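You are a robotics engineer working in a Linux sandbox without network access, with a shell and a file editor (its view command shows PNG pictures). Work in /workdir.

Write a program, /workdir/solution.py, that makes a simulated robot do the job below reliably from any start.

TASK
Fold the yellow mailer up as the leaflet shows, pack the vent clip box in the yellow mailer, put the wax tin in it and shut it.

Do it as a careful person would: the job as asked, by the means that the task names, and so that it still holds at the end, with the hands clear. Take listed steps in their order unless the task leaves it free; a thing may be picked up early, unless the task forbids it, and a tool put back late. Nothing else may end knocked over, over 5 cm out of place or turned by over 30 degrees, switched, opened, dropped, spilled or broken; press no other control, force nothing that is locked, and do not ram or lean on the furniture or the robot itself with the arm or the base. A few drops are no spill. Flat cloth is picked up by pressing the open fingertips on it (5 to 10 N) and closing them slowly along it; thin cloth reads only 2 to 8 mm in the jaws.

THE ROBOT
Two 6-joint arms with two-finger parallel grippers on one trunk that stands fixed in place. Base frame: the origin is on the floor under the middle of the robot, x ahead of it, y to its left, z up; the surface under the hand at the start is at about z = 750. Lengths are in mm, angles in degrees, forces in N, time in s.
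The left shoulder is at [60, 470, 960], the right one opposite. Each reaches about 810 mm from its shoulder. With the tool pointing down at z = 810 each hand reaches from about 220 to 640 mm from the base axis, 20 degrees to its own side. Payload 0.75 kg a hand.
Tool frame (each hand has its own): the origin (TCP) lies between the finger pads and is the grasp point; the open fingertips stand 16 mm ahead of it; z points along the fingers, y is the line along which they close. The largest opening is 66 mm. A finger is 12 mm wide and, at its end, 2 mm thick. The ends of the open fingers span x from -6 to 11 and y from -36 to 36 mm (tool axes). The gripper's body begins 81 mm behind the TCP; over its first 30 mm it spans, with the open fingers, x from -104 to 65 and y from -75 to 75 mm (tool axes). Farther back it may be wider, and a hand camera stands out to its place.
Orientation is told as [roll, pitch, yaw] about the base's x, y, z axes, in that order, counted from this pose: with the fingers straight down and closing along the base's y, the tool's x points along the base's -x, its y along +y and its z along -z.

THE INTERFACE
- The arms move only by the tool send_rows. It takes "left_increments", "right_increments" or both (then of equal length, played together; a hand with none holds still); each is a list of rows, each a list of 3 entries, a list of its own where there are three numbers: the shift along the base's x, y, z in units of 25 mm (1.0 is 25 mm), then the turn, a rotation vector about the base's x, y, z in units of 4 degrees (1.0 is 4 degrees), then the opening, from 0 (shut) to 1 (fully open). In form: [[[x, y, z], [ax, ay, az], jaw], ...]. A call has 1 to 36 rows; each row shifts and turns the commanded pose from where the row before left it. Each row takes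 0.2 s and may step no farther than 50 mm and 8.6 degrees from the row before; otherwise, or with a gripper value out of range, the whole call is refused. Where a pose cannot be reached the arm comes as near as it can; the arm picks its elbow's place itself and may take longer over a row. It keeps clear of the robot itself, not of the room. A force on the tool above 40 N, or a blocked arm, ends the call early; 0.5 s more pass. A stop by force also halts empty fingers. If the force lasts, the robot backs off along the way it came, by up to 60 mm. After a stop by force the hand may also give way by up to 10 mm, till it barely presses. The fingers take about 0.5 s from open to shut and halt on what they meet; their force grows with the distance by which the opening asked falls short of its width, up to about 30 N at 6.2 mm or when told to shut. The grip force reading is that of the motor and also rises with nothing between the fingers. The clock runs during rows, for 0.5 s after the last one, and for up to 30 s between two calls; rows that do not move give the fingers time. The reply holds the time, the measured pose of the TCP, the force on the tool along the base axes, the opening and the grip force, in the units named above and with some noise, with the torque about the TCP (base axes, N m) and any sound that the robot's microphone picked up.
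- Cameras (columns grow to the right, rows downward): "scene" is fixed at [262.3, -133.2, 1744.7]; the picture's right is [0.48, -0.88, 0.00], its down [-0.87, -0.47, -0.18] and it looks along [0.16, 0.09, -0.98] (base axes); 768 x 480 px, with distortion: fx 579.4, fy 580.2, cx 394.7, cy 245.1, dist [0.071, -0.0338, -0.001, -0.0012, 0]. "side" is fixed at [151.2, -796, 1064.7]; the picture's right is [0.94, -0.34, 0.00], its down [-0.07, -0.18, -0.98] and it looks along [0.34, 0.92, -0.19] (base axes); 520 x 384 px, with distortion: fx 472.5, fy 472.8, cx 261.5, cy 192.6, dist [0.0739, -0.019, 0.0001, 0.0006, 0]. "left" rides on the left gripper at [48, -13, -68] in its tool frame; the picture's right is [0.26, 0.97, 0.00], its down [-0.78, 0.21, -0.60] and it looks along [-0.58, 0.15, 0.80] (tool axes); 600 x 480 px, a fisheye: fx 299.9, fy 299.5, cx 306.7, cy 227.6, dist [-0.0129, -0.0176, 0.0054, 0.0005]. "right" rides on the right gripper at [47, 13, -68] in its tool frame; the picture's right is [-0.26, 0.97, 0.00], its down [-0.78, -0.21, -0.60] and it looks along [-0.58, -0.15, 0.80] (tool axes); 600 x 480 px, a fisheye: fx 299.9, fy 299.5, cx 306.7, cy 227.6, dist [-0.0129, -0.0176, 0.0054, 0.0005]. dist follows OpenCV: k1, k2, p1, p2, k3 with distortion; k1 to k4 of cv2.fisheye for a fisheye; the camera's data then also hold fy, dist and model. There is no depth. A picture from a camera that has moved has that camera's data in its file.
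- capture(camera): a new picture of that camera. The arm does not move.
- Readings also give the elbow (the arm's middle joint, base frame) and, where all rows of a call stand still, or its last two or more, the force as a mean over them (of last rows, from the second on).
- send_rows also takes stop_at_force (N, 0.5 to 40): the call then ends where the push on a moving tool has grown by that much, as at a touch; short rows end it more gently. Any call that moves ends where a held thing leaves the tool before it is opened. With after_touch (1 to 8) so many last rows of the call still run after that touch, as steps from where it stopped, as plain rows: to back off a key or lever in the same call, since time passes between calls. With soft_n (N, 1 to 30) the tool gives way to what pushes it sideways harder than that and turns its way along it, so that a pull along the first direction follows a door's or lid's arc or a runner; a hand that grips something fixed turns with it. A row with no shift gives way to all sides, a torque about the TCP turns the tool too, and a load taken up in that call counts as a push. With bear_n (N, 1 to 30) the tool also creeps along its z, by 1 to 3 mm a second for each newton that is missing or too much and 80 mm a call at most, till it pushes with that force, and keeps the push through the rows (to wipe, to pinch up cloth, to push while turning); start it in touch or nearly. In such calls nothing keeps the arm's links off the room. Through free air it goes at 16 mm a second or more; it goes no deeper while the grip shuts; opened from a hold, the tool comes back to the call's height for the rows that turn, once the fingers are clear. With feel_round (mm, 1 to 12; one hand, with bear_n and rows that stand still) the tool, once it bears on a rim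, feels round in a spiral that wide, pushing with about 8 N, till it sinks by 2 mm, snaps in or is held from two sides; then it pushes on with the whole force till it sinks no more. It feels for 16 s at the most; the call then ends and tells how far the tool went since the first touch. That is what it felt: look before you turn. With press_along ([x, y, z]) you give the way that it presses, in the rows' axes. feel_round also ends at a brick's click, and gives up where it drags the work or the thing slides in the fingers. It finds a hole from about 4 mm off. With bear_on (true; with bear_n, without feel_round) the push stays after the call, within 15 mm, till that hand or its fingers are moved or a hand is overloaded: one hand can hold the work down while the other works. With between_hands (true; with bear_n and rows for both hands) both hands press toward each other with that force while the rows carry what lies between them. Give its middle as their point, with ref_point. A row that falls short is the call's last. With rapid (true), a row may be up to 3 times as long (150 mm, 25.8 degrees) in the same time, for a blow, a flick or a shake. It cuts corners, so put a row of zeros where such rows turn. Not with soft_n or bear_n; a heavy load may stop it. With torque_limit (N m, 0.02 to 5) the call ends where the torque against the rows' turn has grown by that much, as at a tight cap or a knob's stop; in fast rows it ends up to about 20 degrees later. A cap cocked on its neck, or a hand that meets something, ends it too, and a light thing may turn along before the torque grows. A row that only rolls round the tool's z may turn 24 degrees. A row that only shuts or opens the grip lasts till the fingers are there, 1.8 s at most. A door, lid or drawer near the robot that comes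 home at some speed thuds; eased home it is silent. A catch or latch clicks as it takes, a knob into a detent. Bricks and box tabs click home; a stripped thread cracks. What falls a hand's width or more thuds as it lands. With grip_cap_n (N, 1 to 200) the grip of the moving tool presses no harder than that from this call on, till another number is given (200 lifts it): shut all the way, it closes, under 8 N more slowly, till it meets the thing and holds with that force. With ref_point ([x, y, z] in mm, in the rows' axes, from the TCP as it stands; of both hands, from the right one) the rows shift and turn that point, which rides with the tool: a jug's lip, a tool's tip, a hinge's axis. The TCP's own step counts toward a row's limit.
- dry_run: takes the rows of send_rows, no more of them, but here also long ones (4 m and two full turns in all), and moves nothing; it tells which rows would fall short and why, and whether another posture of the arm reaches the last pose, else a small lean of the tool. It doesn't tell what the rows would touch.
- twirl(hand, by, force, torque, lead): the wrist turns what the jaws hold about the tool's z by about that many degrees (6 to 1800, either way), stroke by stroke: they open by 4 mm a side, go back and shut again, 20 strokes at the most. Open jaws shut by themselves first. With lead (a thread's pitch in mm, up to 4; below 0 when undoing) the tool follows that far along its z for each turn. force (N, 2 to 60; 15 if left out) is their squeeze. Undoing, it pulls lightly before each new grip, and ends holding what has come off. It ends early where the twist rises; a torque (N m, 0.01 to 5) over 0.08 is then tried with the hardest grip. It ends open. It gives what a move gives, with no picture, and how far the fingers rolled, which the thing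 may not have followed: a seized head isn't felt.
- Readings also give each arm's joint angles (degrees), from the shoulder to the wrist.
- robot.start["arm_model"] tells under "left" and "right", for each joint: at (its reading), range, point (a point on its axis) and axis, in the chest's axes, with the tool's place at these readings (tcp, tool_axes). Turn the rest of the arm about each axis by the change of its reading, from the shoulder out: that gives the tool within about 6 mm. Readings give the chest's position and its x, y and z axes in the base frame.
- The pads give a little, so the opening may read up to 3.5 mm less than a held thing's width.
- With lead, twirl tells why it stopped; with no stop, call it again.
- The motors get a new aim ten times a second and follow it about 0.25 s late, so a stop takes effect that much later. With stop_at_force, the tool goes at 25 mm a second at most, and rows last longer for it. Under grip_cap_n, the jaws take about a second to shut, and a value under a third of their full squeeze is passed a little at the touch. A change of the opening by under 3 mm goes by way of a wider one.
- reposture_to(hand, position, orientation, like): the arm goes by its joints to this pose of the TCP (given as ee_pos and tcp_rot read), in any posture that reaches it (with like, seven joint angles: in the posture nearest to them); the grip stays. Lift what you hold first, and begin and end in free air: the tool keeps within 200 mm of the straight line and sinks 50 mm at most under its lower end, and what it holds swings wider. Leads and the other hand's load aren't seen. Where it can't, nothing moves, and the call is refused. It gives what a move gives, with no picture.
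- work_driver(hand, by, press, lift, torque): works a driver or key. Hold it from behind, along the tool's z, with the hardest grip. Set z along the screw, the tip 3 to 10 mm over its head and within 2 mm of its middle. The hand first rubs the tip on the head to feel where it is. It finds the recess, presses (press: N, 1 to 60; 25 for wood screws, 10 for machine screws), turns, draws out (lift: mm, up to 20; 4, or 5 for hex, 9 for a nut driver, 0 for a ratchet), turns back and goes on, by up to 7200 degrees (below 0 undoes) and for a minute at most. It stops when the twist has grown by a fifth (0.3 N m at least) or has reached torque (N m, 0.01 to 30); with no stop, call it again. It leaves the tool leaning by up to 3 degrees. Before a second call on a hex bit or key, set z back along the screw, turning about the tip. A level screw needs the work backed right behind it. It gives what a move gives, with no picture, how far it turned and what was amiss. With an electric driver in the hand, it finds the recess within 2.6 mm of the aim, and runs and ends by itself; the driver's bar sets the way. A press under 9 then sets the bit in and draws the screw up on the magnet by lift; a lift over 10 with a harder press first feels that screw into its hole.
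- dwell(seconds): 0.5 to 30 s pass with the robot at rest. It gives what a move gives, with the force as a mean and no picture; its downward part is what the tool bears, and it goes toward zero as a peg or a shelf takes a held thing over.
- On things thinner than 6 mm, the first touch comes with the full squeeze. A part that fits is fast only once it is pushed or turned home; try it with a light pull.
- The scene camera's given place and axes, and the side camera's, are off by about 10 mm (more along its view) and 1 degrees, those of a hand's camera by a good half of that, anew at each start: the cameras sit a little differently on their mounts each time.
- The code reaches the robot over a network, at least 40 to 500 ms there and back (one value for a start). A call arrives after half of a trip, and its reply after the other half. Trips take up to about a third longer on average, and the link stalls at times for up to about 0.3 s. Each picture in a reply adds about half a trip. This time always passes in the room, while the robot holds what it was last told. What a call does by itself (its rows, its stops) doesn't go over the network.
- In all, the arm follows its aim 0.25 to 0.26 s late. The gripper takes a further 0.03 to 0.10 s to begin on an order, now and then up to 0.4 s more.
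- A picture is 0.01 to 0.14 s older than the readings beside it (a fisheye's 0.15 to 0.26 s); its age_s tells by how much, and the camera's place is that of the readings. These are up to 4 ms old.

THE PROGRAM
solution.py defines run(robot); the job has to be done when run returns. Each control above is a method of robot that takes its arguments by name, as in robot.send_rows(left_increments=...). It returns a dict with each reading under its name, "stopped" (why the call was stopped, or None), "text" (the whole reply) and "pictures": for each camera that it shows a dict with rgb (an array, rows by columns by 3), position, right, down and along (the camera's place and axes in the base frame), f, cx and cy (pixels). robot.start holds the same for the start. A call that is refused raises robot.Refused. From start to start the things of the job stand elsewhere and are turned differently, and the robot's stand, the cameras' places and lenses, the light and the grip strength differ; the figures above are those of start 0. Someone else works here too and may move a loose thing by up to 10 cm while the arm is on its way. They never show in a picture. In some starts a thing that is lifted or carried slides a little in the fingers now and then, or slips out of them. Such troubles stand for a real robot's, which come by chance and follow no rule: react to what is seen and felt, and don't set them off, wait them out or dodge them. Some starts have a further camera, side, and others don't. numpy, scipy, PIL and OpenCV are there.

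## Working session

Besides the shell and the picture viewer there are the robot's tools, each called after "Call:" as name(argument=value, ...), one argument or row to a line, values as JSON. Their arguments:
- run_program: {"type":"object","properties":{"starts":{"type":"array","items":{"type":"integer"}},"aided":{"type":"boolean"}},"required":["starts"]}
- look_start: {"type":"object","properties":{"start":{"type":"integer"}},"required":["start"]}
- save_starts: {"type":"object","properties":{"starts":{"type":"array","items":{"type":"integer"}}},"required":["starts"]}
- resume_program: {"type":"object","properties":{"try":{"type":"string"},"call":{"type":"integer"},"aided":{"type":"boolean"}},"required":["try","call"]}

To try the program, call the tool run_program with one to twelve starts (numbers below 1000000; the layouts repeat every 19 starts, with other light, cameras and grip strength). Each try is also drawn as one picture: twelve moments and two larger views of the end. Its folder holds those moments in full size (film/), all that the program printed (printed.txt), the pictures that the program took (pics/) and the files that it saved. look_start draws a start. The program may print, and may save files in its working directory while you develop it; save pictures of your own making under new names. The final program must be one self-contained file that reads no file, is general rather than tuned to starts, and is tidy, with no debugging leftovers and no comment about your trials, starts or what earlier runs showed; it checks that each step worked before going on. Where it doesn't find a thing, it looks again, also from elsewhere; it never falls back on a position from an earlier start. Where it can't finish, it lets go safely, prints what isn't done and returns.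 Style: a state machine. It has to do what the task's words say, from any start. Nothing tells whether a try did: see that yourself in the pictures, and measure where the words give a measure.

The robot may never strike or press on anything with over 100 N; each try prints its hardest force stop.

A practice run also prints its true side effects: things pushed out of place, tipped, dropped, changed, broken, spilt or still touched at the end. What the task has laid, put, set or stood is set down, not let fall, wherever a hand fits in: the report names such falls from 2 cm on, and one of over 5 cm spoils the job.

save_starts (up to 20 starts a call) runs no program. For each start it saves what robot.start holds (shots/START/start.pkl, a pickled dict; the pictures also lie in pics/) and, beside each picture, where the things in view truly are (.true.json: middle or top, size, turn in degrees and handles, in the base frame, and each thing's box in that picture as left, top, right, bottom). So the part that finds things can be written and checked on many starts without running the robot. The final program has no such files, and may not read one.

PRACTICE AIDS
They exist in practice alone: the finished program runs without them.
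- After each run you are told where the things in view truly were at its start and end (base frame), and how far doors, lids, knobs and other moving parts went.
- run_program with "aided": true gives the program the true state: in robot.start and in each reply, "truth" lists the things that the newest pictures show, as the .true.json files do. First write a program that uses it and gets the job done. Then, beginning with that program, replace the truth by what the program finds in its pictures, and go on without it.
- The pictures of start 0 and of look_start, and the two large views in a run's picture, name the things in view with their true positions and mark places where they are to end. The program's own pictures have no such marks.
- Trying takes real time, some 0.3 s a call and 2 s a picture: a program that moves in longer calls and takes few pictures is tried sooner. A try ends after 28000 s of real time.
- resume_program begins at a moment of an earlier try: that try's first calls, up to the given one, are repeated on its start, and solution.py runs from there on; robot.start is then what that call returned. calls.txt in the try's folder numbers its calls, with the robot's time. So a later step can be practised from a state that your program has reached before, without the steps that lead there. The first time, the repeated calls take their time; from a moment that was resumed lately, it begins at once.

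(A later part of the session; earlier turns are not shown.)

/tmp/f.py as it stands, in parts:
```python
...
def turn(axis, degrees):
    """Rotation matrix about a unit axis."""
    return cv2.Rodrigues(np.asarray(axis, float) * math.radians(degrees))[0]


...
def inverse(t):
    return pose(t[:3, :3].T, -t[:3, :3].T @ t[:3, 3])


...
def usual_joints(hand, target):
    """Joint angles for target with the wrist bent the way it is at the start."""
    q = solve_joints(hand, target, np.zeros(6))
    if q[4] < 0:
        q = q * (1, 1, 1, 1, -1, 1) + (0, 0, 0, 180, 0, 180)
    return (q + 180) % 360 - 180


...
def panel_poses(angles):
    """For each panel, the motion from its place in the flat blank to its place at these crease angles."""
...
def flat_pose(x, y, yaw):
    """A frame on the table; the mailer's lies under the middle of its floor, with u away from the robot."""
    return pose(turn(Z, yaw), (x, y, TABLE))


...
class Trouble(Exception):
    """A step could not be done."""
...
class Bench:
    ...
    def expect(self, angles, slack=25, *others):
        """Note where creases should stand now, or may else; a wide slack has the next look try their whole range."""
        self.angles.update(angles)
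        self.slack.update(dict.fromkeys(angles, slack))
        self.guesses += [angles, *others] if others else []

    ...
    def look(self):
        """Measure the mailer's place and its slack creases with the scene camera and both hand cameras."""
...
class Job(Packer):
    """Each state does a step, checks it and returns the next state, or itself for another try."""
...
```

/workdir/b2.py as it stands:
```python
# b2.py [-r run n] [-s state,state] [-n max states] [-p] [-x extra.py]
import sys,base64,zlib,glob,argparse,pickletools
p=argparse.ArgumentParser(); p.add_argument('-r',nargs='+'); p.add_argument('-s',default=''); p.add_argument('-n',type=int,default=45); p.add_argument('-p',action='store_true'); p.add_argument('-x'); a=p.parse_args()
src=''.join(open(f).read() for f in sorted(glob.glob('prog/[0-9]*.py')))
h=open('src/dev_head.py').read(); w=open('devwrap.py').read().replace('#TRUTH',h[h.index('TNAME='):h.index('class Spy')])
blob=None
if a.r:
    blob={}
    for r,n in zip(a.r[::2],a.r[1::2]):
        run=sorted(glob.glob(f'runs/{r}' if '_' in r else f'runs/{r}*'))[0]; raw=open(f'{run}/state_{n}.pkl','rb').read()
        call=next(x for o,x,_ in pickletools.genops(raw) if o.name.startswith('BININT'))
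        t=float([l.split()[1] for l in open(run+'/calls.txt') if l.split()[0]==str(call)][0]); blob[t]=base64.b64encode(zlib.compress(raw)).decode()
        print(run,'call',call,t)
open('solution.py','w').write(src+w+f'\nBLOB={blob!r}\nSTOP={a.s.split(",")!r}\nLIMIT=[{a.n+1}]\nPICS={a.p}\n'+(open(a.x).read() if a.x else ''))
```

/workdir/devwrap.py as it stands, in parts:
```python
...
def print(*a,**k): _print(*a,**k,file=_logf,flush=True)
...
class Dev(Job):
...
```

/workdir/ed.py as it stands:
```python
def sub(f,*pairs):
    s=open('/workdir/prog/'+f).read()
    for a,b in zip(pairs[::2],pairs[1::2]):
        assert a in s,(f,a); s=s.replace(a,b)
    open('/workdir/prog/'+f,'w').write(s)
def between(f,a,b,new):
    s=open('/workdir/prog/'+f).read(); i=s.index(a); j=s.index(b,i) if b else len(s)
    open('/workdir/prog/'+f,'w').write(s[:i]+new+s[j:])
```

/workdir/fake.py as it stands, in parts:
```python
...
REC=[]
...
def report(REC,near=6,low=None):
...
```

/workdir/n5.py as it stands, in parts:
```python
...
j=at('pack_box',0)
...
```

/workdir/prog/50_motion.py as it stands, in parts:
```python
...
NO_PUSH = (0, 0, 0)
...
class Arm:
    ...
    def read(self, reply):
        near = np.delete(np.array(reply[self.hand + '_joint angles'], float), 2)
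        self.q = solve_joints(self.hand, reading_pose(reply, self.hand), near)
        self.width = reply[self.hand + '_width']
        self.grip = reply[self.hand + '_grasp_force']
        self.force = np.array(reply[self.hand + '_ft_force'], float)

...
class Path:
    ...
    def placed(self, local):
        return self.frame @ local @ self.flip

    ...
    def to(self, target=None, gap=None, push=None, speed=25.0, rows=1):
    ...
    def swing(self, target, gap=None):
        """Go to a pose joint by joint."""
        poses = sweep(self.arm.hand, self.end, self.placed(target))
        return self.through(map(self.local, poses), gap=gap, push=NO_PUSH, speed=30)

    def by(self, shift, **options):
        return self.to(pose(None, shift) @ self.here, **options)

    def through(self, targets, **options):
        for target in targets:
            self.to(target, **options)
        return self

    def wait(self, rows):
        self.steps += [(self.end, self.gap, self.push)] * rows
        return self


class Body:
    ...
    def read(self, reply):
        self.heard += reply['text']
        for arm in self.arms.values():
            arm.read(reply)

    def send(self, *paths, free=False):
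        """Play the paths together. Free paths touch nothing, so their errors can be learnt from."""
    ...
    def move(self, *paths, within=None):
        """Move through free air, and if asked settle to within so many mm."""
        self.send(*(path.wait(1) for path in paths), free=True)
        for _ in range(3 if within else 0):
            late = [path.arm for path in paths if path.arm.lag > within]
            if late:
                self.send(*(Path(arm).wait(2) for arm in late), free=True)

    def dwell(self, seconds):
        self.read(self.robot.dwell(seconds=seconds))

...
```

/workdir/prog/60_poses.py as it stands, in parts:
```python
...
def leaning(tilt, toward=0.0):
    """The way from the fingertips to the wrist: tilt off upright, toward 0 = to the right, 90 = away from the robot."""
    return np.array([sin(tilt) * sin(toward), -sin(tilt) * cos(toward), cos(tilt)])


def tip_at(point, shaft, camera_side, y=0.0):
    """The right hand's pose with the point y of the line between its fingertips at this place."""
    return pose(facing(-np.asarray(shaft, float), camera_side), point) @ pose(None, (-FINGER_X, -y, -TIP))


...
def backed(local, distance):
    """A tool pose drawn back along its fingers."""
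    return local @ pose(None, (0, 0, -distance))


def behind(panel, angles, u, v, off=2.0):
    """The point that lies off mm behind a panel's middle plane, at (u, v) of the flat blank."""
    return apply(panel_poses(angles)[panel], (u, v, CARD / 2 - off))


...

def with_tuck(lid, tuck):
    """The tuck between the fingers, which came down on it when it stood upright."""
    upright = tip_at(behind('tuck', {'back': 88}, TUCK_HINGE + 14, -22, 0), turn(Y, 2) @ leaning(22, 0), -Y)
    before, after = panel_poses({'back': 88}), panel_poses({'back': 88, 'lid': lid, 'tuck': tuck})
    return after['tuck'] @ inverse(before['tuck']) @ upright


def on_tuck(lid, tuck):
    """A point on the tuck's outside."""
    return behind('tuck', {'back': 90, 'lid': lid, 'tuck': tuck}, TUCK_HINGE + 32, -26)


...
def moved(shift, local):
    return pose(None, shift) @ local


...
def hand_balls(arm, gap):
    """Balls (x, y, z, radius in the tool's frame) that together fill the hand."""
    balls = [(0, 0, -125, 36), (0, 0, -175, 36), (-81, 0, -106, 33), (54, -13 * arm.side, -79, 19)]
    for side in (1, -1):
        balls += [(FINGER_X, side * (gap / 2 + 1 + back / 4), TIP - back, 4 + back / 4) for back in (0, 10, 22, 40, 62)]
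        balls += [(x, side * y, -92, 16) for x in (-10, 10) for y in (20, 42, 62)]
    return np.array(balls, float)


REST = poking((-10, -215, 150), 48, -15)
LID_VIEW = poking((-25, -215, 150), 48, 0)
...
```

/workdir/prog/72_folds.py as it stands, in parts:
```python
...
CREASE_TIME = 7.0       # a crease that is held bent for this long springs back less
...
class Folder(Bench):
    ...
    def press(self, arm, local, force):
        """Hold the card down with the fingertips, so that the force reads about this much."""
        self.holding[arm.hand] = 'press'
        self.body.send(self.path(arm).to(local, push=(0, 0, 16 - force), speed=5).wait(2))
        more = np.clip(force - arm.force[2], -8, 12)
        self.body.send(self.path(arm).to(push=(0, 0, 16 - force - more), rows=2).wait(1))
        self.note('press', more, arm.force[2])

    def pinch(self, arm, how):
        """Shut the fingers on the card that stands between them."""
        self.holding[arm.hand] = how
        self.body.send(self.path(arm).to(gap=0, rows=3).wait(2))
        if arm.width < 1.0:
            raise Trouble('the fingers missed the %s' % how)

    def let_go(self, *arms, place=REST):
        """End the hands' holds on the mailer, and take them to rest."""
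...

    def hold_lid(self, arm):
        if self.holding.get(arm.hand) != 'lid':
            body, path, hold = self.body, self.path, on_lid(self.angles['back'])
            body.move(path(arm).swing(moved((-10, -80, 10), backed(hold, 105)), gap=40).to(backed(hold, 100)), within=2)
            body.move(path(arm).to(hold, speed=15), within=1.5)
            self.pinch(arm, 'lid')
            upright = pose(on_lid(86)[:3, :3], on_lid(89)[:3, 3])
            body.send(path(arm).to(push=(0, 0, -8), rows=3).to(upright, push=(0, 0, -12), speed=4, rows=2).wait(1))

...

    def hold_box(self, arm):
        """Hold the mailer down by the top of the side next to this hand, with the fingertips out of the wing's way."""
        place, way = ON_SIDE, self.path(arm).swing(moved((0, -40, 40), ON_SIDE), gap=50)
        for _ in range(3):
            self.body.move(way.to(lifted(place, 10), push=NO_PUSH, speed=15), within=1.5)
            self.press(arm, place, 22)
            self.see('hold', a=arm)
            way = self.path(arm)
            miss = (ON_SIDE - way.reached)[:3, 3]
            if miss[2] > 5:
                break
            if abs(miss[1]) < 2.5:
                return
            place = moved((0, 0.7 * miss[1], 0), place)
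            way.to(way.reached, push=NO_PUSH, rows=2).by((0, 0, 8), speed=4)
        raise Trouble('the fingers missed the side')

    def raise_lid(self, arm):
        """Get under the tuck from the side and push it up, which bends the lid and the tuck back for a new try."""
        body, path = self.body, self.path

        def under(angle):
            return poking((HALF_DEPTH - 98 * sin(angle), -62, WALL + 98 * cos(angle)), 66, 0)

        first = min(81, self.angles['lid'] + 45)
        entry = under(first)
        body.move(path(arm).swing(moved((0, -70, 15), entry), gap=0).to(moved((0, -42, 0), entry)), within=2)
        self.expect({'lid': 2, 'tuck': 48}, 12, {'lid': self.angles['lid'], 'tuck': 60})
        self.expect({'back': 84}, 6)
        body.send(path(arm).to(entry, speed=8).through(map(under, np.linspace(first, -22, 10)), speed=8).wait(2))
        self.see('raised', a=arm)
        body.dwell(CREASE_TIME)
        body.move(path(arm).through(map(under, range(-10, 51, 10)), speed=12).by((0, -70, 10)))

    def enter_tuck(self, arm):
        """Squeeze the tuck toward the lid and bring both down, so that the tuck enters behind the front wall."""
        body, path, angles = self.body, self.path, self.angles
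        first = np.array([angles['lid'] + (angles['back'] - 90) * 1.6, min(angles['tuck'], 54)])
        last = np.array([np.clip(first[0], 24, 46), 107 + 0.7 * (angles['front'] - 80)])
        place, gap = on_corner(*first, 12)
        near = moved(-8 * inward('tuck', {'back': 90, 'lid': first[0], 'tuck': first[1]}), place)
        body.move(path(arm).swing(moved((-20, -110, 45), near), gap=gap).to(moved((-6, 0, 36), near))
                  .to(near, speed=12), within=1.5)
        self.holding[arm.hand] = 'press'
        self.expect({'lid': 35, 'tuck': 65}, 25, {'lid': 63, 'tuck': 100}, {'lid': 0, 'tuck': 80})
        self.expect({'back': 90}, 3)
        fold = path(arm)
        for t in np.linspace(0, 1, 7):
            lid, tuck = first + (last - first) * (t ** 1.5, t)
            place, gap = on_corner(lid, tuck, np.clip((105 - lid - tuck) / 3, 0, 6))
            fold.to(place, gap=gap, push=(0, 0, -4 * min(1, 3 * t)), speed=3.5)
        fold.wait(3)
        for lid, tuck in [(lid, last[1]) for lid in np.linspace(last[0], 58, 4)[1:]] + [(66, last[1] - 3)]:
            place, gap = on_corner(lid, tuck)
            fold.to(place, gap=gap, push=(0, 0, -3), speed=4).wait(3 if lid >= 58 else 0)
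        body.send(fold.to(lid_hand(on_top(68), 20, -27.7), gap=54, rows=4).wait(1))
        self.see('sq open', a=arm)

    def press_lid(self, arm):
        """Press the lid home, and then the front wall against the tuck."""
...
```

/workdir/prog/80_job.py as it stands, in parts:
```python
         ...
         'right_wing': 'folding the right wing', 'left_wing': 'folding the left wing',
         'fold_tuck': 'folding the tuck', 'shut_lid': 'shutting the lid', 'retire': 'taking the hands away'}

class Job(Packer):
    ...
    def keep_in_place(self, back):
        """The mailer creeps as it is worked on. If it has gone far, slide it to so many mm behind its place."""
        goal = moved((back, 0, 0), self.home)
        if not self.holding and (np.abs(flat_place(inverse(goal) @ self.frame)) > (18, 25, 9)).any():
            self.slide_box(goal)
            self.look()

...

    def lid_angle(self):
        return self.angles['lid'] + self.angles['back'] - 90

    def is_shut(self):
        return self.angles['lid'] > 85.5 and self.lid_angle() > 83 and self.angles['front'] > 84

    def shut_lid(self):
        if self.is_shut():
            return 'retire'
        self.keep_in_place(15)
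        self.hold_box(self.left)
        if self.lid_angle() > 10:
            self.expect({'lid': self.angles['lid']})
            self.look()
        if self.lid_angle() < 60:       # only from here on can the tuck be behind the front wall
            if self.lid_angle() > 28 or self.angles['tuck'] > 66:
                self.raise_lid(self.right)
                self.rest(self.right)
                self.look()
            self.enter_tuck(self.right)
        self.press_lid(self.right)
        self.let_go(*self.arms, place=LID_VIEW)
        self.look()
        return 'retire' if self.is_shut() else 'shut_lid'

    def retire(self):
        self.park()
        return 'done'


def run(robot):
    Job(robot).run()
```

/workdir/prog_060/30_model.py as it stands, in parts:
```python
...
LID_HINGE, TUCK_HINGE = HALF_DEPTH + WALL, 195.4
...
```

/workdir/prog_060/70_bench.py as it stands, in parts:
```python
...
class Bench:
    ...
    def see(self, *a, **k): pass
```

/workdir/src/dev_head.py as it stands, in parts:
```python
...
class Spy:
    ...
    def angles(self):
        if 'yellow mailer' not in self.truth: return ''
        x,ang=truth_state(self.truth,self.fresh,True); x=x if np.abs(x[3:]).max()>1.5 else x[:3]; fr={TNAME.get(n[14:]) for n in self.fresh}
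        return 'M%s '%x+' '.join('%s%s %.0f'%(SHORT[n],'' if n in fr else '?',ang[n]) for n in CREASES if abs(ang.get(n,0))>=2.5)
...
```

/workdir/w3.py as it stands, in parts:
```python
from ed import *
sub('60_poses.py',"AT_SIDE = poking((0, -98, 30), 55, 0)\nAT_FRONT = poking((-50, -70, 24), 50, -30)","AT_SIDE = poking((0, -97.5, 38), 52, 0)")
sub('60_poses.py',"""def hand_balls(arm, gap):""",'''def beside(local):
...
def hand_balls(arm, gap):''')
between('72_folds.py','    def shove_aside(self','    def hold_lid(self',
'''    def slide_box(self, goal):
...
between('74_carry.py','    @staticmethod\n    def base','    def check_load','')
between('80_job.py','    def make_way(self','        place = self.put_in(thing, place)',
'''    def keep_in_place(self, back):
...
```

```bash
cd /workdir; cp -r prog prog_065; cat > /tmp/e.py <<'EOF'
from ed import *
sub('60_poses.py','''def with_tuck(lid, tuck):
    """The tuck between the fingers, which came down on it when it stood upright."""
    upright = tip_at(behind('tuck', {'back': 88}, TUCK_HINGE + 14, -22, 0), turn(Y, 2) @ leaning(22, 0), -Y)''',
'''def with_tuck(lid, tuck, out=22):
    """The tuck between the fingers, which reach over its free edge and lean outward."""
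    upright = tip_at(behind('tuck', {'back': 88}, TUCK_HINGE + 14, -22, 0), turn(Y, 2) @ leaning(out, 0), -Y)''')
between('72_folds.py','    def raise_lid(self, arm):','    def enter_tuck(self, arm):','''    def raise_lid(self, arm):
        """Take the tuck and lead the half-shut lid back upright, which also creases the tuck further."""
        body, path = self.body, self.path

        def at(lid):
            return with_tuck(lid, 99 - lid, 34)

        first = self.lid_angle() + 3
        near = backed(at(first), 18)
        body.move(path(arm).swing(moved((0, -110, 25), near), gap=44).to(moved((0, -80, 0), near))
                  .to(near, speed=12).to(at(first), speed=8), within=2)
        self.pinch(arm, 'tuck')
        self.expect({'lid': -3, 'tuck': 65}, 12, {'lid': first, 'tuck': 60})
        self.expect({'back': 84}, 6)
        body.send(path(arm).through(map(at, np.linspace(first, -12, 8)), push=(2, 0, -4), speed=5).wait(2))
        self.see('raised', a=arm)
        body.dwell(CREASE_TIME / 2)
        release = [with_tuck(lid, tuck, 34) for lid, tuck in ((-6, 95), (-2, 80), (0, 68))]
        body.send(path(arm).through(release, push=(0, 0, -2), speed=8).to(gap=24, push=NO_PUSH, rows=3))
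        del self.holding[arm.hand]
        body.move(path(arm).to(backed(release[-1], 60), speed=12).by((0, -100, 10)))

''')
sub('72_folds.py','def hold_box(self, arm):','def hold_box(self, arm, force):','self.press(arm, place, 22)','self.press(arm, place, force)')
sub('72_folds.py','''    def hold_lid(self, arm):''','''    def lid_angle(self):
        """How far the lid leans forward from upright."""
        return self.angles['lid'] + self.angles['back'] - 90

    def hold_lid(self, arm):''')
between('80_job.py','    def lid_angle(self):','    def is_shut(self):','')
between('80_job.py','    def shut_lid(self):','    def retire(self):','''    def shut_lid(self):
        if self.is_shut():
            return 'retire'
        if 20 < self.lid_angle() < 60:      # only beyond this can the tuck be behind the front wall
            return 'reopen_lid'
        self.keep_in_place(15)
        self.hold_box(self.left, 22)
        if self.lid_angle() < 60:
            self.enter_tuck(self.right)
        self.press_lid(self.right)
        self.let_go(*self.arms, place=LID_VIEW)
        self.look()
        return 'retire' if self.is_shut() else 'shut_lid'

    def reopen_lid(self):
        self.keep_in_place(15)
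        self.hold_box(self.left, 27)
        self.expect({'lid': self.angles['lid']})
        self.look()
        self.raise_lid(self.right)
        self.let_go(*self.arms)
        self.look()
        return 'shut_lid'

''')
sub('80_job.py',"""'fold_tuck': 'folding the tuck', 'shut_lid': 'shutting the lid', 'retire': 'taking the hands away'}""",
"""'fold_tuck': 'folding the tuck', 'reopen_lid': 'opening the lid for a new try',
         'shut_lid': 'shutting the lid', 'retire': 'taking the hands away'}""")
EOF
PYTHONPATH=. python3 /tmp/e.py
cat > n6.py <<'EOF'
import sys; sys.argv=['x','0']
exec(open('n5.py').read().split("for y in")[0].split("\n",1)[1])
for y in (-10,30):
  for u in (0,15,32):
    for lid,tuck in ((52,50),(34,64),(47,62)):
        print(y,u,lid,tuck); j=at('shut_lid',y,lid=lid,tuck=tuck,left_wing=95,right_wing=95); j.angles['back']=90; j.frame=flat_pose(350+u,y,0); j.hold_box(j.left,27); j.raise_lid(j.right); j.let_go(*j.arms)
        report(REC)
EOF
python3 n6.py
```

```text
-10 0 52 50
  shut_lid/raise_lid r: wrist-stand -28@76/87; f+-stand -27@14/87; motor-stand -23@76/87   
  shut_lid/pinch r: wrist-stand -26@0/5; d405-stand -19@0/5; motor-stand -11@0/5   
  shut_lid/raise_lid r: wrist-stand -26@0/24; d405-stand -19@0/24; motor-stand -11@0/24   
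-10 0 34 64
  shut_lid/raise_lid r: f+-stand -15@14/81; wrist-stand -8@70/81; motor-stand -4@70/81   
  shut_lid/pinch r: wrist-stand -7@0/5; d405-stand 1@0/5   
  shut_lid/raise_lid r: wrist-stand -7@0/24; d405-stand 1@0/24   
-10 0 47 62
  shut_lid/raise_lid r: f+-stand -24@14/86; wrist-stand -22@74/86; motor-stand -17@74/86   
  shut_lid/pinch r: wrist-stand -20@0/5; d405-stand -13@0/5; motor-stand -6@0/5   
  shut_lid/raise_lid r: wrist-stand -20@0/24; d405-stand -13@0/24; motor-stand -6@0/24   
-10 15 52 50
  shut_lid/hold_box l: f+-lid 4@12/14; f+-left wing 4@12/14; f--left wing 6@12/14   
  shut_lid/raise_lid r: wrist-stand -28@74/85; d405-stand -21@74/85; f+-stand -21@14/85   
  shut_lid/pinch r: wrist-stand -26@0/5; d405-stand -19@0/5; mount-stand -10@0/5   
  shut_lid/raise_lid r: wrist-stand -26@0/24; d405-stand -19@0/24; mount-stand -10@0/24   
-10 15 34 64
  shut_lid/hold_box l: f+-left wing 4@12/14   
  shut_lid/raise_lid r: wrist-stand -8@68/79; f+-stand -8@14/79; d405-stand -1@68/79   
  shut_lid/pinch r: wrist-stand -7@0/5; d405-stand 1@0/5   
  shut_lid/raise_lid r: wrist-stand -7@0/24; d405-stand 1@0/24   
-10 15 47 62
  shut_lid/hold_box l: f+-left wing 4@12/14; f+-lid 4@12/14   
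  shut_lid/raise_lid r: wrist-stand -22@72/83; f+-stand -17@14/83; d405-stand -15@72/83   
  shut_lid/pinch r: wrist-stand -20@0/5; d405-stand -13@0/5; mount-stand -4@0/5   
  shut_lid/raise_lid r: wrist-stand -20@0/24; d405-stand -13@0/24; mount-stand -4@0/24   
-10 32 52 50
  shut_lid/hold_box l: f+-lid 4@12/14; f+-left wing 4@12/14; f--left wing 6@12/14   
  shut_lid/raise_lid r: wrist-stand -28@72/84; d405-stand -19@74/84; f+-stand -12@14/84   
  shut_lid/pinch r: wrist-stand -26@0/5; d405-stand -6@0/5; mount-stand 2@0/5   
  shut_lid/raise_lid r: wrist-stand -26@0/24; d405-stand -6@0/24; mount-stand 2@0/24   
-10 32 34 64
  shut_lid/hold_box l: f+-left wing 4@12/14   
  shut_lid/raise_lid r: wrist-stand -8@66/78; f+-stand 0@14/78; d405-stand 1@68/78   
  shut_lid/pinch r: wrist-stand -7@0/5   
  shut_lid/raise_lid r: wrist-stand -7@0/24   
-10 32 47 62
  shut_lid/hold_box l: f+-left wing 4@12/14; f+-lid 4@12/14   
  shut_lid/raise_lid r: wrist-stand -22@70/81; d405-stand -14@70/81; f+-stand -9@14/81   
  shut_lid/pinch r: wrist-stand -20@0/5; d405-stand -1@0/5   
  shut_lid/raise_lid r: wrist-stand -20@0/24; d405-stand -1@0/24   
30 0 52 50
  shut_lid/hold_box l: f+-lid 4@12/14; f+-left wing 4@12/14; f--left wing 6@12/14   
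  shut_lid/raise_lid r: wrist-stand -28@66/77; motor-stand -23@66/77; d405-stand -21@66/77   
  shut_lid/pinch r: wrist-stand -26@0/5; d405-stand -19@0/5; motor-stand -11@0/5   
  shut_lid/raise_lid r: wrist-stand -26@0/24; d405-stand -19@0/24; motor-stand -11@0/24   
30 0 34 64
  shut_lid/hold_box l: f+-left wing 4@12/14   
  shut_lid/raise_lid r: wrist-stand -8@62/74; motor-stand -4@62/74; d405-stand -1@62/74   
  shut_lid/pinch r: wrist-stand -7@0/5; d405-stand 1@0/5   
  shut_lid/raise_lid r: wrist-stand -7@0/24; d405-stand 1@0/24   
30 0 47 62
  shut_lid/hold_box l: f+-left wing 4@12/14; f+-lid 4@12/14   
  shut_lid/raise_lid r: wrist-stand -22@64/76; motor-stand -17@64/76; d405-stand -15@64/76   
  shut_lid/pinch r: wrist-stand -20@0/5; d405-stand -13@0/5; motor-stand -6@0/5   
  shut_lid/raise_lid r: wrist-stand -20@0/24; d405-stand -13@0/24; motor-stand -6@0/24   
30 15 52 50
  shut_lid/hold_box l: f+-lid 4@12/14; f+-left wing 4@12/14; f--left wing 6@12/14   
  shut_lid/raise_lid r: wrist-stand -28@64/76; d405-stand -21@64/76; motor-stand -12@66/76   
  shut_lid/pinch r: wrist-stand -26@0/5; d405-stand -19@0/5; mount-stand -10@0/5   
  shut_lid/raise_lid r: wrist-stand -26@0/24; d405-stand -19@0/24; mount-stand -10@0/24   
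30 15 34 64
  shut_lid/hold_box l: f+-left wing 4@12/14   
  shut_lid/raise_lid r: wrist-stand -8@62/73; d405-stand -1@62/73; f+-right wing 5@64/73   
  shut_lid/pinch r: wrist-stand -7@0/5; d405-stand 1@0/5   
  shut_lid/raise_lid r: wrist-stand -7@0/24; d405-stand 1@0/24   
30 15 47 62
  shut_lid/hold_box l: f+-left wing 4@12/14; f+-lid 4@12/14   
  shut_lid/raise_lid r: wrist-stand -22@64/75; d405-stand -15@64/75; motor-stand -6@64/75   
  shut_lid/pinch r: wrist-stand -20@0/5; d405-stand -13@0/5; mount-stand -4@0/5   
  shut_lid/raise_lid r: wrist-stand -20@0/24; d405-stand -13@0/24; mount-stand -4@0/24   
30 32 52 50
  shut_lid/raise_lid r: wrist-stand -28@64/75; d405-stand -19@64/75; mount-stand -11@64/75   
  shut_lid/pinch r: wrist-stand -26@0/5; d405-stand -6@0/5; mount-stand 2@0/5   
  shut_lid/raise_lid r: wrist-stand -26@0/24; d405-stand -6@0/24; mount-stand 2@0/24   
30 32 34 64
  shut_lid/raise_lid r: wrist-stand -8@60/72; d405-stand 1@62/72; f+-right wing 6@64/72   
  shut_lid/pinch r: wrist-stand -7@0/5   
  shut_lid/raise_lid r: wrist-stand -7@0/24   
30 32 47 62
  shut_lid/raise_lid r: wrist-stand -22@62/74; d405-stand -14@64/74; mount-stand -6@62/74   
  shut_lid/pinch r: wrist-stand -20@0/5; d405-stand -1@0/5   
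  shut_lid/raise_lid r: wrist-stand -20@0/24; d405-stand -1@0/24   
```

```bash
cd /workdir; grep -n "stand" pg.py geom.py | head; cat prog/20_kin.py | sed -n 1,88p
```

```text
geom.py:47:        out.append((np.maximum(np.maximum(w[:,2]-838,w[:,0]-174),772-w[:,2]).min(),k,'stand'))


# ---------------------------------------------------------------- the arms' kinematics

def arm_frames(hand, q):
    """Points and axes of the six joints, and the tool's pose, at joint angles q (degrees)."""
    s = SIDE[hand]
    axes = [-s * Z, Y, Y, Z, Y, Z]
    links = [(60, s * 470, 960), (0, 0, 0), (60, 0, 300), (0, 0, 300), (0, 0, 0), (0, 0, 0)]
    axes[3], axes[5] = -s * Z, -s * Z
    t = np.eye(4)
    points, directions = [], []
    for link, axis, angle in zip(links, axes, q):
        t = t @ pose(turn(axis, angle), link)
        points.append(t[:3, 3])
        directions.append(t[:3, :3] @ axis)
    return np.array(points), np.array(directions), t @ pose(None, (0, 0, 199.7))


def tool_pose(hand, q):
    return arm_frames(hand, q)[2]


def solve_joints(hand, target, near):
    """Joint angles that put the tool at target; the wrist is kept nearest to the angles near."""
    s = SIDE[hand]
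    w = target[:3, 3] - 199.7 * target[:3, 2] - (60, s * 470, 960)
    upper, fore, crook = math.hypot(60, 300), 300.0, math.atan2(60, 300)
    span = min(np.linalg.norm(w), upper + fore - 0.01)
    bend = math.acos(np.clip((span ** 2 - upper ** 2 - fore ** 2) / (2 * upper * fore), -1, 1))
    lean = math.atan2(math.hypot(w[0], w[1]), w[2])
    lean -= math.atan2(fore * math.sin(bend), upper + fore * math.cos(bend))
    q = np.degrees([-s * math.atan2(w[1], w[0]), lean - crook, bend + crook])
    r = (turn(Z, -s * q[0]) @ turn(Y, q[1] + q[2])).T @ target[:3, :3]
    wrists = []
    for flip in (1, -1):
        pitch = math.atan2(flip * math.hypot(r[0, 2], r[1, 2]), r[2, 2])
        roll = math.atan2(flip * r[1, 2], flip * r[0, 2])
        spin = math.atan2(flip * r[2, 1], -flip * r[2, 0])
        wrist = np.degrees([-s * roll, pitch, -s * spin])
        wrists.append(near[3:] + (wrist - near[3:] + 180) % 360 - 180)
    return np.r_[q, min(wrists, key=lambda a: np.abs(a - near[3:]).sum())]


def usual_joints(hand, target):
    """Joint angles for target with the wrist bent the way it is at the start."""
    q = solve_joints(hand, target, np.zeros(6))
    if q[4] < 0:
        q = q * (1, 1, 1, 1, -1, 1) + (0, 0, 0, 180, 0, 180)
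    return (q + 180) % 360 - 180


def sweep(hand, start, end):
    """Tool poses from start to end, joint by joint, so that the wrist turns the way that its range allows."""
    first, last = usual_joints(hand, start), usual_joints(hand, end)
    return [tool_pose(hand, q) for q in np.linspace(first, last, int(np.abs(last - first).max() / 5) + 2)[1:]]


def jacobian(hand, q):
    """Shift of the TCP (mm) and turn of the tool (degrees) for one degree of each joint."""
    points, axes, tool = arm_frames(hand, q)
    return np.r_[np.cross(axes, tool[:3, 3] - points).T * math.pi / 180, axes.T]


def weight_torques(hand, q):
    """Rough torques (N m) with which the motors bear the arm's own weight."""
    p, axes, tool = arm_frames(hand, q)
    masses = [(0.8, 1, p[1] + 0.68 * (p[2] - p[1])), (0.32, 2, p[2] + 0.35 * (p[3] - p[2])),
              (0.41, 3, p[2] + 0.84 * (p[3] - p[2])), (0.115, 4, p[3] + 45 * tool[:3, 2]),
              (0.75, 5, p[3] + 100 * tool[:3, 2] - 10 * tool[:3, 0])]
    torques = np.zeros(6)
    for mass, link, centre in masses:
        arms = centre - p[:link + 1]
        torques[:link + 1] += (axes[:link + 1, 0] * arms[:, 1] - axes[:link + 1, 1] * arms[:, 0]) * mass * 0.00981
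    return torques


def facing(along, camera_side):
    """Tool axes: fingers point along `along`, the hand camera sits toward `camera_side`."""
    z = unit(along)
    x = unit(np.asarray(camera_side, float) - z * np.dot(camera_side, z))
    return np.array([x, np.cross(z, x), z]).T


def between(a, b, t):
    """The pose a share t of the way from a to b."""
    rotation = from_rotvec(to_rotvec(b[:3, :3] @ a[:3, :3].T) * t) @ a[:3, :3]
    return pose(rotation, a[:3, 3] + (b[:3, 3] - a[:3, 3]) * t)
```

```bash
cd /workdir; cat > n8.py <<'EOF'
import sys; sys.argv=['x','0']
exec(open('n5.py').read().split("for y in")[0].split("\n",1)[1])
def wt(lid,tuck,out,v,s,cam):
    upright = tip_at(behind('tuck', {'back': 88}, TUCK_HINGE + s, v, 0), turn(Y, 2) @ leaning(out, 0), cam)
    before, after = panel_poses({'back': 88}), panel_poses({'back': 88, 'lid': lid, 'tuck': tuck})
    return after['tuck'] @ inverse(before['tuck']) @ upright
for y in (-10,30):
  j=at('shut_lid',y,lid=50,tuck=60,left_wing=95,right_wing=95); j.frame=flat_pose(365,y,0); P=j.path(j.right)
  print('REST',usual_joints('right',P.placed(REST)))
  for out in (22,45,55,70):
   for cam in (-Y,):
    print(y,out,*[usual_joints('right',P.placed(T)) for T in (moved((0,-80,0),backed(wt(50,38,out,-30,18,cam),18)),wt(50,38,out,-30,18,cam),wt(20,74,out,-30,18,cam),wt(-12,111,out,-30,18,cam),wt(0,68,out,-30,18,cam))])
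EOF
python3 n8.py; python3 - <<'EOF'
import pickle
s=pickle.load(open('/workdir/shots/14/start.pkl','rb'))
print([j['range'] for j in s['arm_model']['right']['joints']] if 'joints' in s['arm_model']['right'] else s['arm_model']['right'])
EOF
```

```text
REST [  20.   -0.  135.   75.   39. -114.]
-10 22 [  79.   32.  136. -122.   80.   82.] [  79.   38.  117. -119.   73.   70.] [  73.   39.  115. -126.   75.   68.] [  66.   43.  110. -135.   77.   68.] [  66.   25.  112. -111.   42.   56.]
-10 45 [  62.   32.  147. -164.   86.   93.] [  68.   35.  129. -156.   73.   87.] [  61.   35.  126. -163.   73.   83.] [  54.   39.  119. -171.   74.   82.] [  55.   22.  122. -169.   38.  101.]
-10 55 [ 50.  32. 148. 175.  88.  93.] [  61.   35.  131. -174.   74.   92.] [ 55.  34. 127. 180.  73.  88.] [ 48.  38. 120. 172.  72.  87.] [ 49.  24. 123. 168.  44. 117.]
-10 70 [ 35.  33. 144. 145.  87.  95.] [ 50.  36. 130. 159.  75.  99.] [ 45.  34. 125. 153.  72.  97.] [ 39.  39. 116. 147.  71.  97.] [ 40.  29. 120. 141.  56. 132.]
REST [  28.    2.  132.   77.   34. -111.]
30 22 [  80.   35.  128. -119.   77.   76.] [  80.   42.  107. -116.   71.   64.] [  75.   42.  105. -124.   73.   63.] [  68.   47.  100. -132.   74.   63.] [  68.   30.  103. -104.   42.   49.]
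30 45 [  66.   32.  140. -159.   80.   90.] [  70.   37.  121. -153.   68.   83.] [  64.   37.  118. -159.   68.   80.] [  58.   42.  112. -167.   69.   79.] [  58.   26.  114. -162.   35.   96.]
30 55 [  57.   33.  142. -178.   82.   93.] [  64.   37.  124. -170.   69.   90.] [  58.   36.  120. -176.   68.   87.] [ 52.  41. 113. 176.  67.  86.] [ 53.  27. 116. 173.  40. 114.]
30 70 [ 43.  34. 139. 152.  83.  97.] [ 54.  38. 123. 163.  70.  99.] [ 49.  37. 118. 157.  67.  97.] [ 44.  41. 110. 151.  66.  97.] [ 45.  32. 113. 145.  51. 132.]
{'at': [60.83, 18.43, 0.0, 63.16, 0.1, 99.39, 60.43], 'range': [[-175.0, 175.0], [-104.0, 70.0], [0.0, 0.0], [2.0, 178.0], [-175.0, 175.0], [-105.0, 126.0], [-175.0, 175.0]], 'point': [[60.0, -470.0, -48.1], [60.0, -470.0, 0.0], [60.0, -470.0, 0.0], [133.8, -337.9, 265.8], [230.2, -165.1, 295.0], [278.4, -78.7, 309.7], [277.4, -80.2, 204.9]], 'axis': [[0.0, 0.0, 1.0], [-0.8732, 0.4874, 0.0], [0.0, 0.0, 0.0], [-0.8732, 0.4874, 0.0], [0.4822, 0.8638, 0.1462], [-0.8733, 0.4872, 0.0018], [-0.0099, -0.014, -0.9999]], 'slides': [False, False, False, False, False, False, False], 'tcp': [276.5, -81.5, 109.9], 'tool_axes': [[-0.9999, -0.0063, 0.0092], [-0.0065, 0.9999, -0.014], [-0.0091, -0.014, -0.9999]]}
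```

```bash
cd /workdir; cp prog_065/60_poses.py prog/; cat > /tmp/e.py <<'EOF'
from ed import *
sub('60_poses.py','''def on_tuck(lid, tuck):''',
'''def at_tuck_end(lid, tuck):
    """The end of the tuck between the fingers, which come from the side."""
    angles = {'back': 90, 'lid': lid, 'tuck': tuck}
    axes = panel_poses(angles)['tuck'][:3, :3]
    return tip_at(behind('tuck', angles, TUCK_HINGE + 30, -60, 0), axes @ leaning(90, 13), axes[:, 0])


def on_tuck(lid, tuck):''')
between('72_folds.py','    def raise_lid(self, arm):','    def enter_tuck(self, arm):','''    def raise_lid(self, arm):
        """Take the tuck and lead the half-shut lid back upright, which also creases the tuck further."""
        body, path = self.body, self.path
        first = np.array([self.lid_angle(), np.clip(self.angles['tuck'], 45, 65)])
        near = backed(at_tuck_end(*first), 55)
        body.move(path(arm).swing(moved((0, -40, 30), near), gap=36).to(near), within=2)
        body.move(path(arm).to(at_tuck_end(*first), speed=10))
        self.pinch(arm, 'tuck')
        self.expect({'lid': -3, 'tuck': 62}, 12, {'lid': first[0], 'tuck': first[1]})
        self.expect({'back': 84}, 6)
        lead = [at_tuck_end(*stage) for stage in np.linspace(first, (-10, 108), 8)]
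        body.send(path(arm).through(lead, push=(2, 0, -3), speed=5).wait(2))
        self.see('raised', a=arm)
        body.dwell(CREASE_TIME / 2)
        release = [at_tuck_end(lid, tuck) for lid, tuck in ((-6, 92), (-3, 78), (-2, 66))]
        body.send(path(arm).through(release, push=NO_PUSH, speed=8))

''')
EOF
PYTHONPATH=. python3 /tmp/e.py; python3 n6.py | cut -c1-200
```

```text
-10 0 52 50
  shut_lid/let_go r: f+-tuck -1@4/13   
-10 0 34 64
  shut_lid/raise_lid r: f--right wing 5@4/7   
  shut_lid/let_go r: f+-tuck -1@4/13   
-10 0 47 62
  shut_lid/raise_lid r: f--right wing 5@4/7   
  shut_lid/let_go r: f+-tuck -1@4/13   
-10 15 52 50
  shut_lid/hold_box l: f+-lid 4@12/14; f+-left wing 4@12/14; f--left wing 6@12/14   
  shut_lid/let_go r: f+-tuck -1@4/13   
-10 15 34 64
  shut_lid/hold_box l: f+-left wing 4@12/14   
  shut_lid/raise_lid r: f--right wing 5@4/7   
  shut_lid/let_go r: f+-tuck -1@4/13   
-10 15 47 62
  shut_lid/hold_box l: f+-left wing 4@12/14; f+-lid 4@12/14   
  shut_lid/raise_lid r: f--right wing 5@4/7   
  shut_lid/let_go r: f+-tuck -1@4/13   
-10 32 52 50
  shut_lid/hold_box l: f+-lid 4@12/14; f+-left wing 4@12/14; f--left wing 6@12/14   
  shut_lid/let_go r: f+-tuck -1@4/13   
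-10 32 34 64
  shut_lid/hold_box l: f+-left wing 4@12/14   
  shut_lid/raise_lid r: f--right wing 5@4/7   
  shut_lid/let_go r: f+-tuck -1@4/13   
-10 32 47 62
  shut_lid/hold_box l: f+-left wing 4@12/14; f+-lid 4@12/14   
  shut_lid/raise_lid r: f--right wing 5@4/7   
  shut_lid/let_go r: f+-tuck -1@4/13   
30 0 52 50
  shut_lid/hold_box l: f+-lid 4@12/14; f+-left wing 4@12/14; f--left wing 6@12/14   
  shut_lid/let_go r: f+-tuck -1@4/13   
30 0 34 64
  shut_lid/hold_box l: f+-left wing 4@12/14   
  shut_lid/raise_lid r: f--right wing 5@4/7   
  shut_lid/let_go r: f+-tuck -1@4/13   
30 0 47 62
  shut_lid/hold_box l: f+-left wing 4@12/14; f+-lid 4@12/14   
  shut_lid/raise_lid r: f--right wing 5@4/7   
  shut_lid/let_go r: f+-tuck -1@4/13   
30 15 52 50
  shut_lid/hold_box l: f+-lid 4@12/14; f+-left wing 4@12/14; f--left wing 6@12/14   
  shut_lid/let_go r: f+-tuck -1@4/13   
30 15 34 64
  shut_lid/hold_box l: f+-left wing 4@12/14   
  shut_lid/raise_lid r: f--right wing 5@4/7   
  shut_lid/let_go r: f+-tuck -1@4/13   
30 15 47 62
  shut_lid/hold_box l: f+-left wing 4@12/14; f+-lid 4@12/14   
  shut_lid/raise_lid r: f--right wing 5@4/7   
  shut_lid/let_go r: f+-tuck -1@4/13   
30 32 52 50
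  shut_lid/let_go r: f+-tuck -1@4/13   
30 32 34 64
  shut_lid/raise_lid r: f--right wing 5@4/7   
  shut_lid/let_go r: f+-tuck -1@4/13   
30 32 47 62
  shut_lid/raise_lid r: f--right wing 5@4/7   
  shut_lid/let_go r: f+-tuck -1@4/13   
```

```bash
cd /workdir; cat > /tmp/e.py <<'EOF'
from ed import *
sub('72_folds.py','(-10, 108), 8)','(-14, 108), 8)','((-6, 92), (-3, 78), (-2, 66))','((-10, 92), (-8, 78), (-7, 66))')
EOF
PYTHONPATH=. python3 /tmp/e.py
cat > x3.py <<'EOF'
LAY={(349,65):'C1',(367,-27):'C1',(351,-79):'E',(353,0):'E',(357,-109):'E'}
def case(s):
    c=[t['centre'] for t in s.body.robot.start['truth'] if t['name']=='yellow mailer'][0]
    k=min(LAY,key=lambda k:abs(k[0]-c[0])+abs(k[1]-c[1])); return LAY[k] if abs(k[0]-c[0])+abs(k[1]-c[1])<3 else ''
def first(s): return s.tries[s.state]==1
def _enter_tuck(s,arm):
    if case(s)=='E' and first(s):
        print('FORCED shallow tuck'); s.angles['front']-=50; Job.enter_tuck(s,arm); s.angles['front']+=50; return
    Job.enter_tuck(s,arm)
    if case(s)=='C1' and first(s): raise Trouble('FORCED after enter')
Dev.enter_tuck=_enter_tuck
EOF
python3 b2.py -p -x x3.py; python3 final.py /tmp/f.py
```

```text
dupes []
2284 lines
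```

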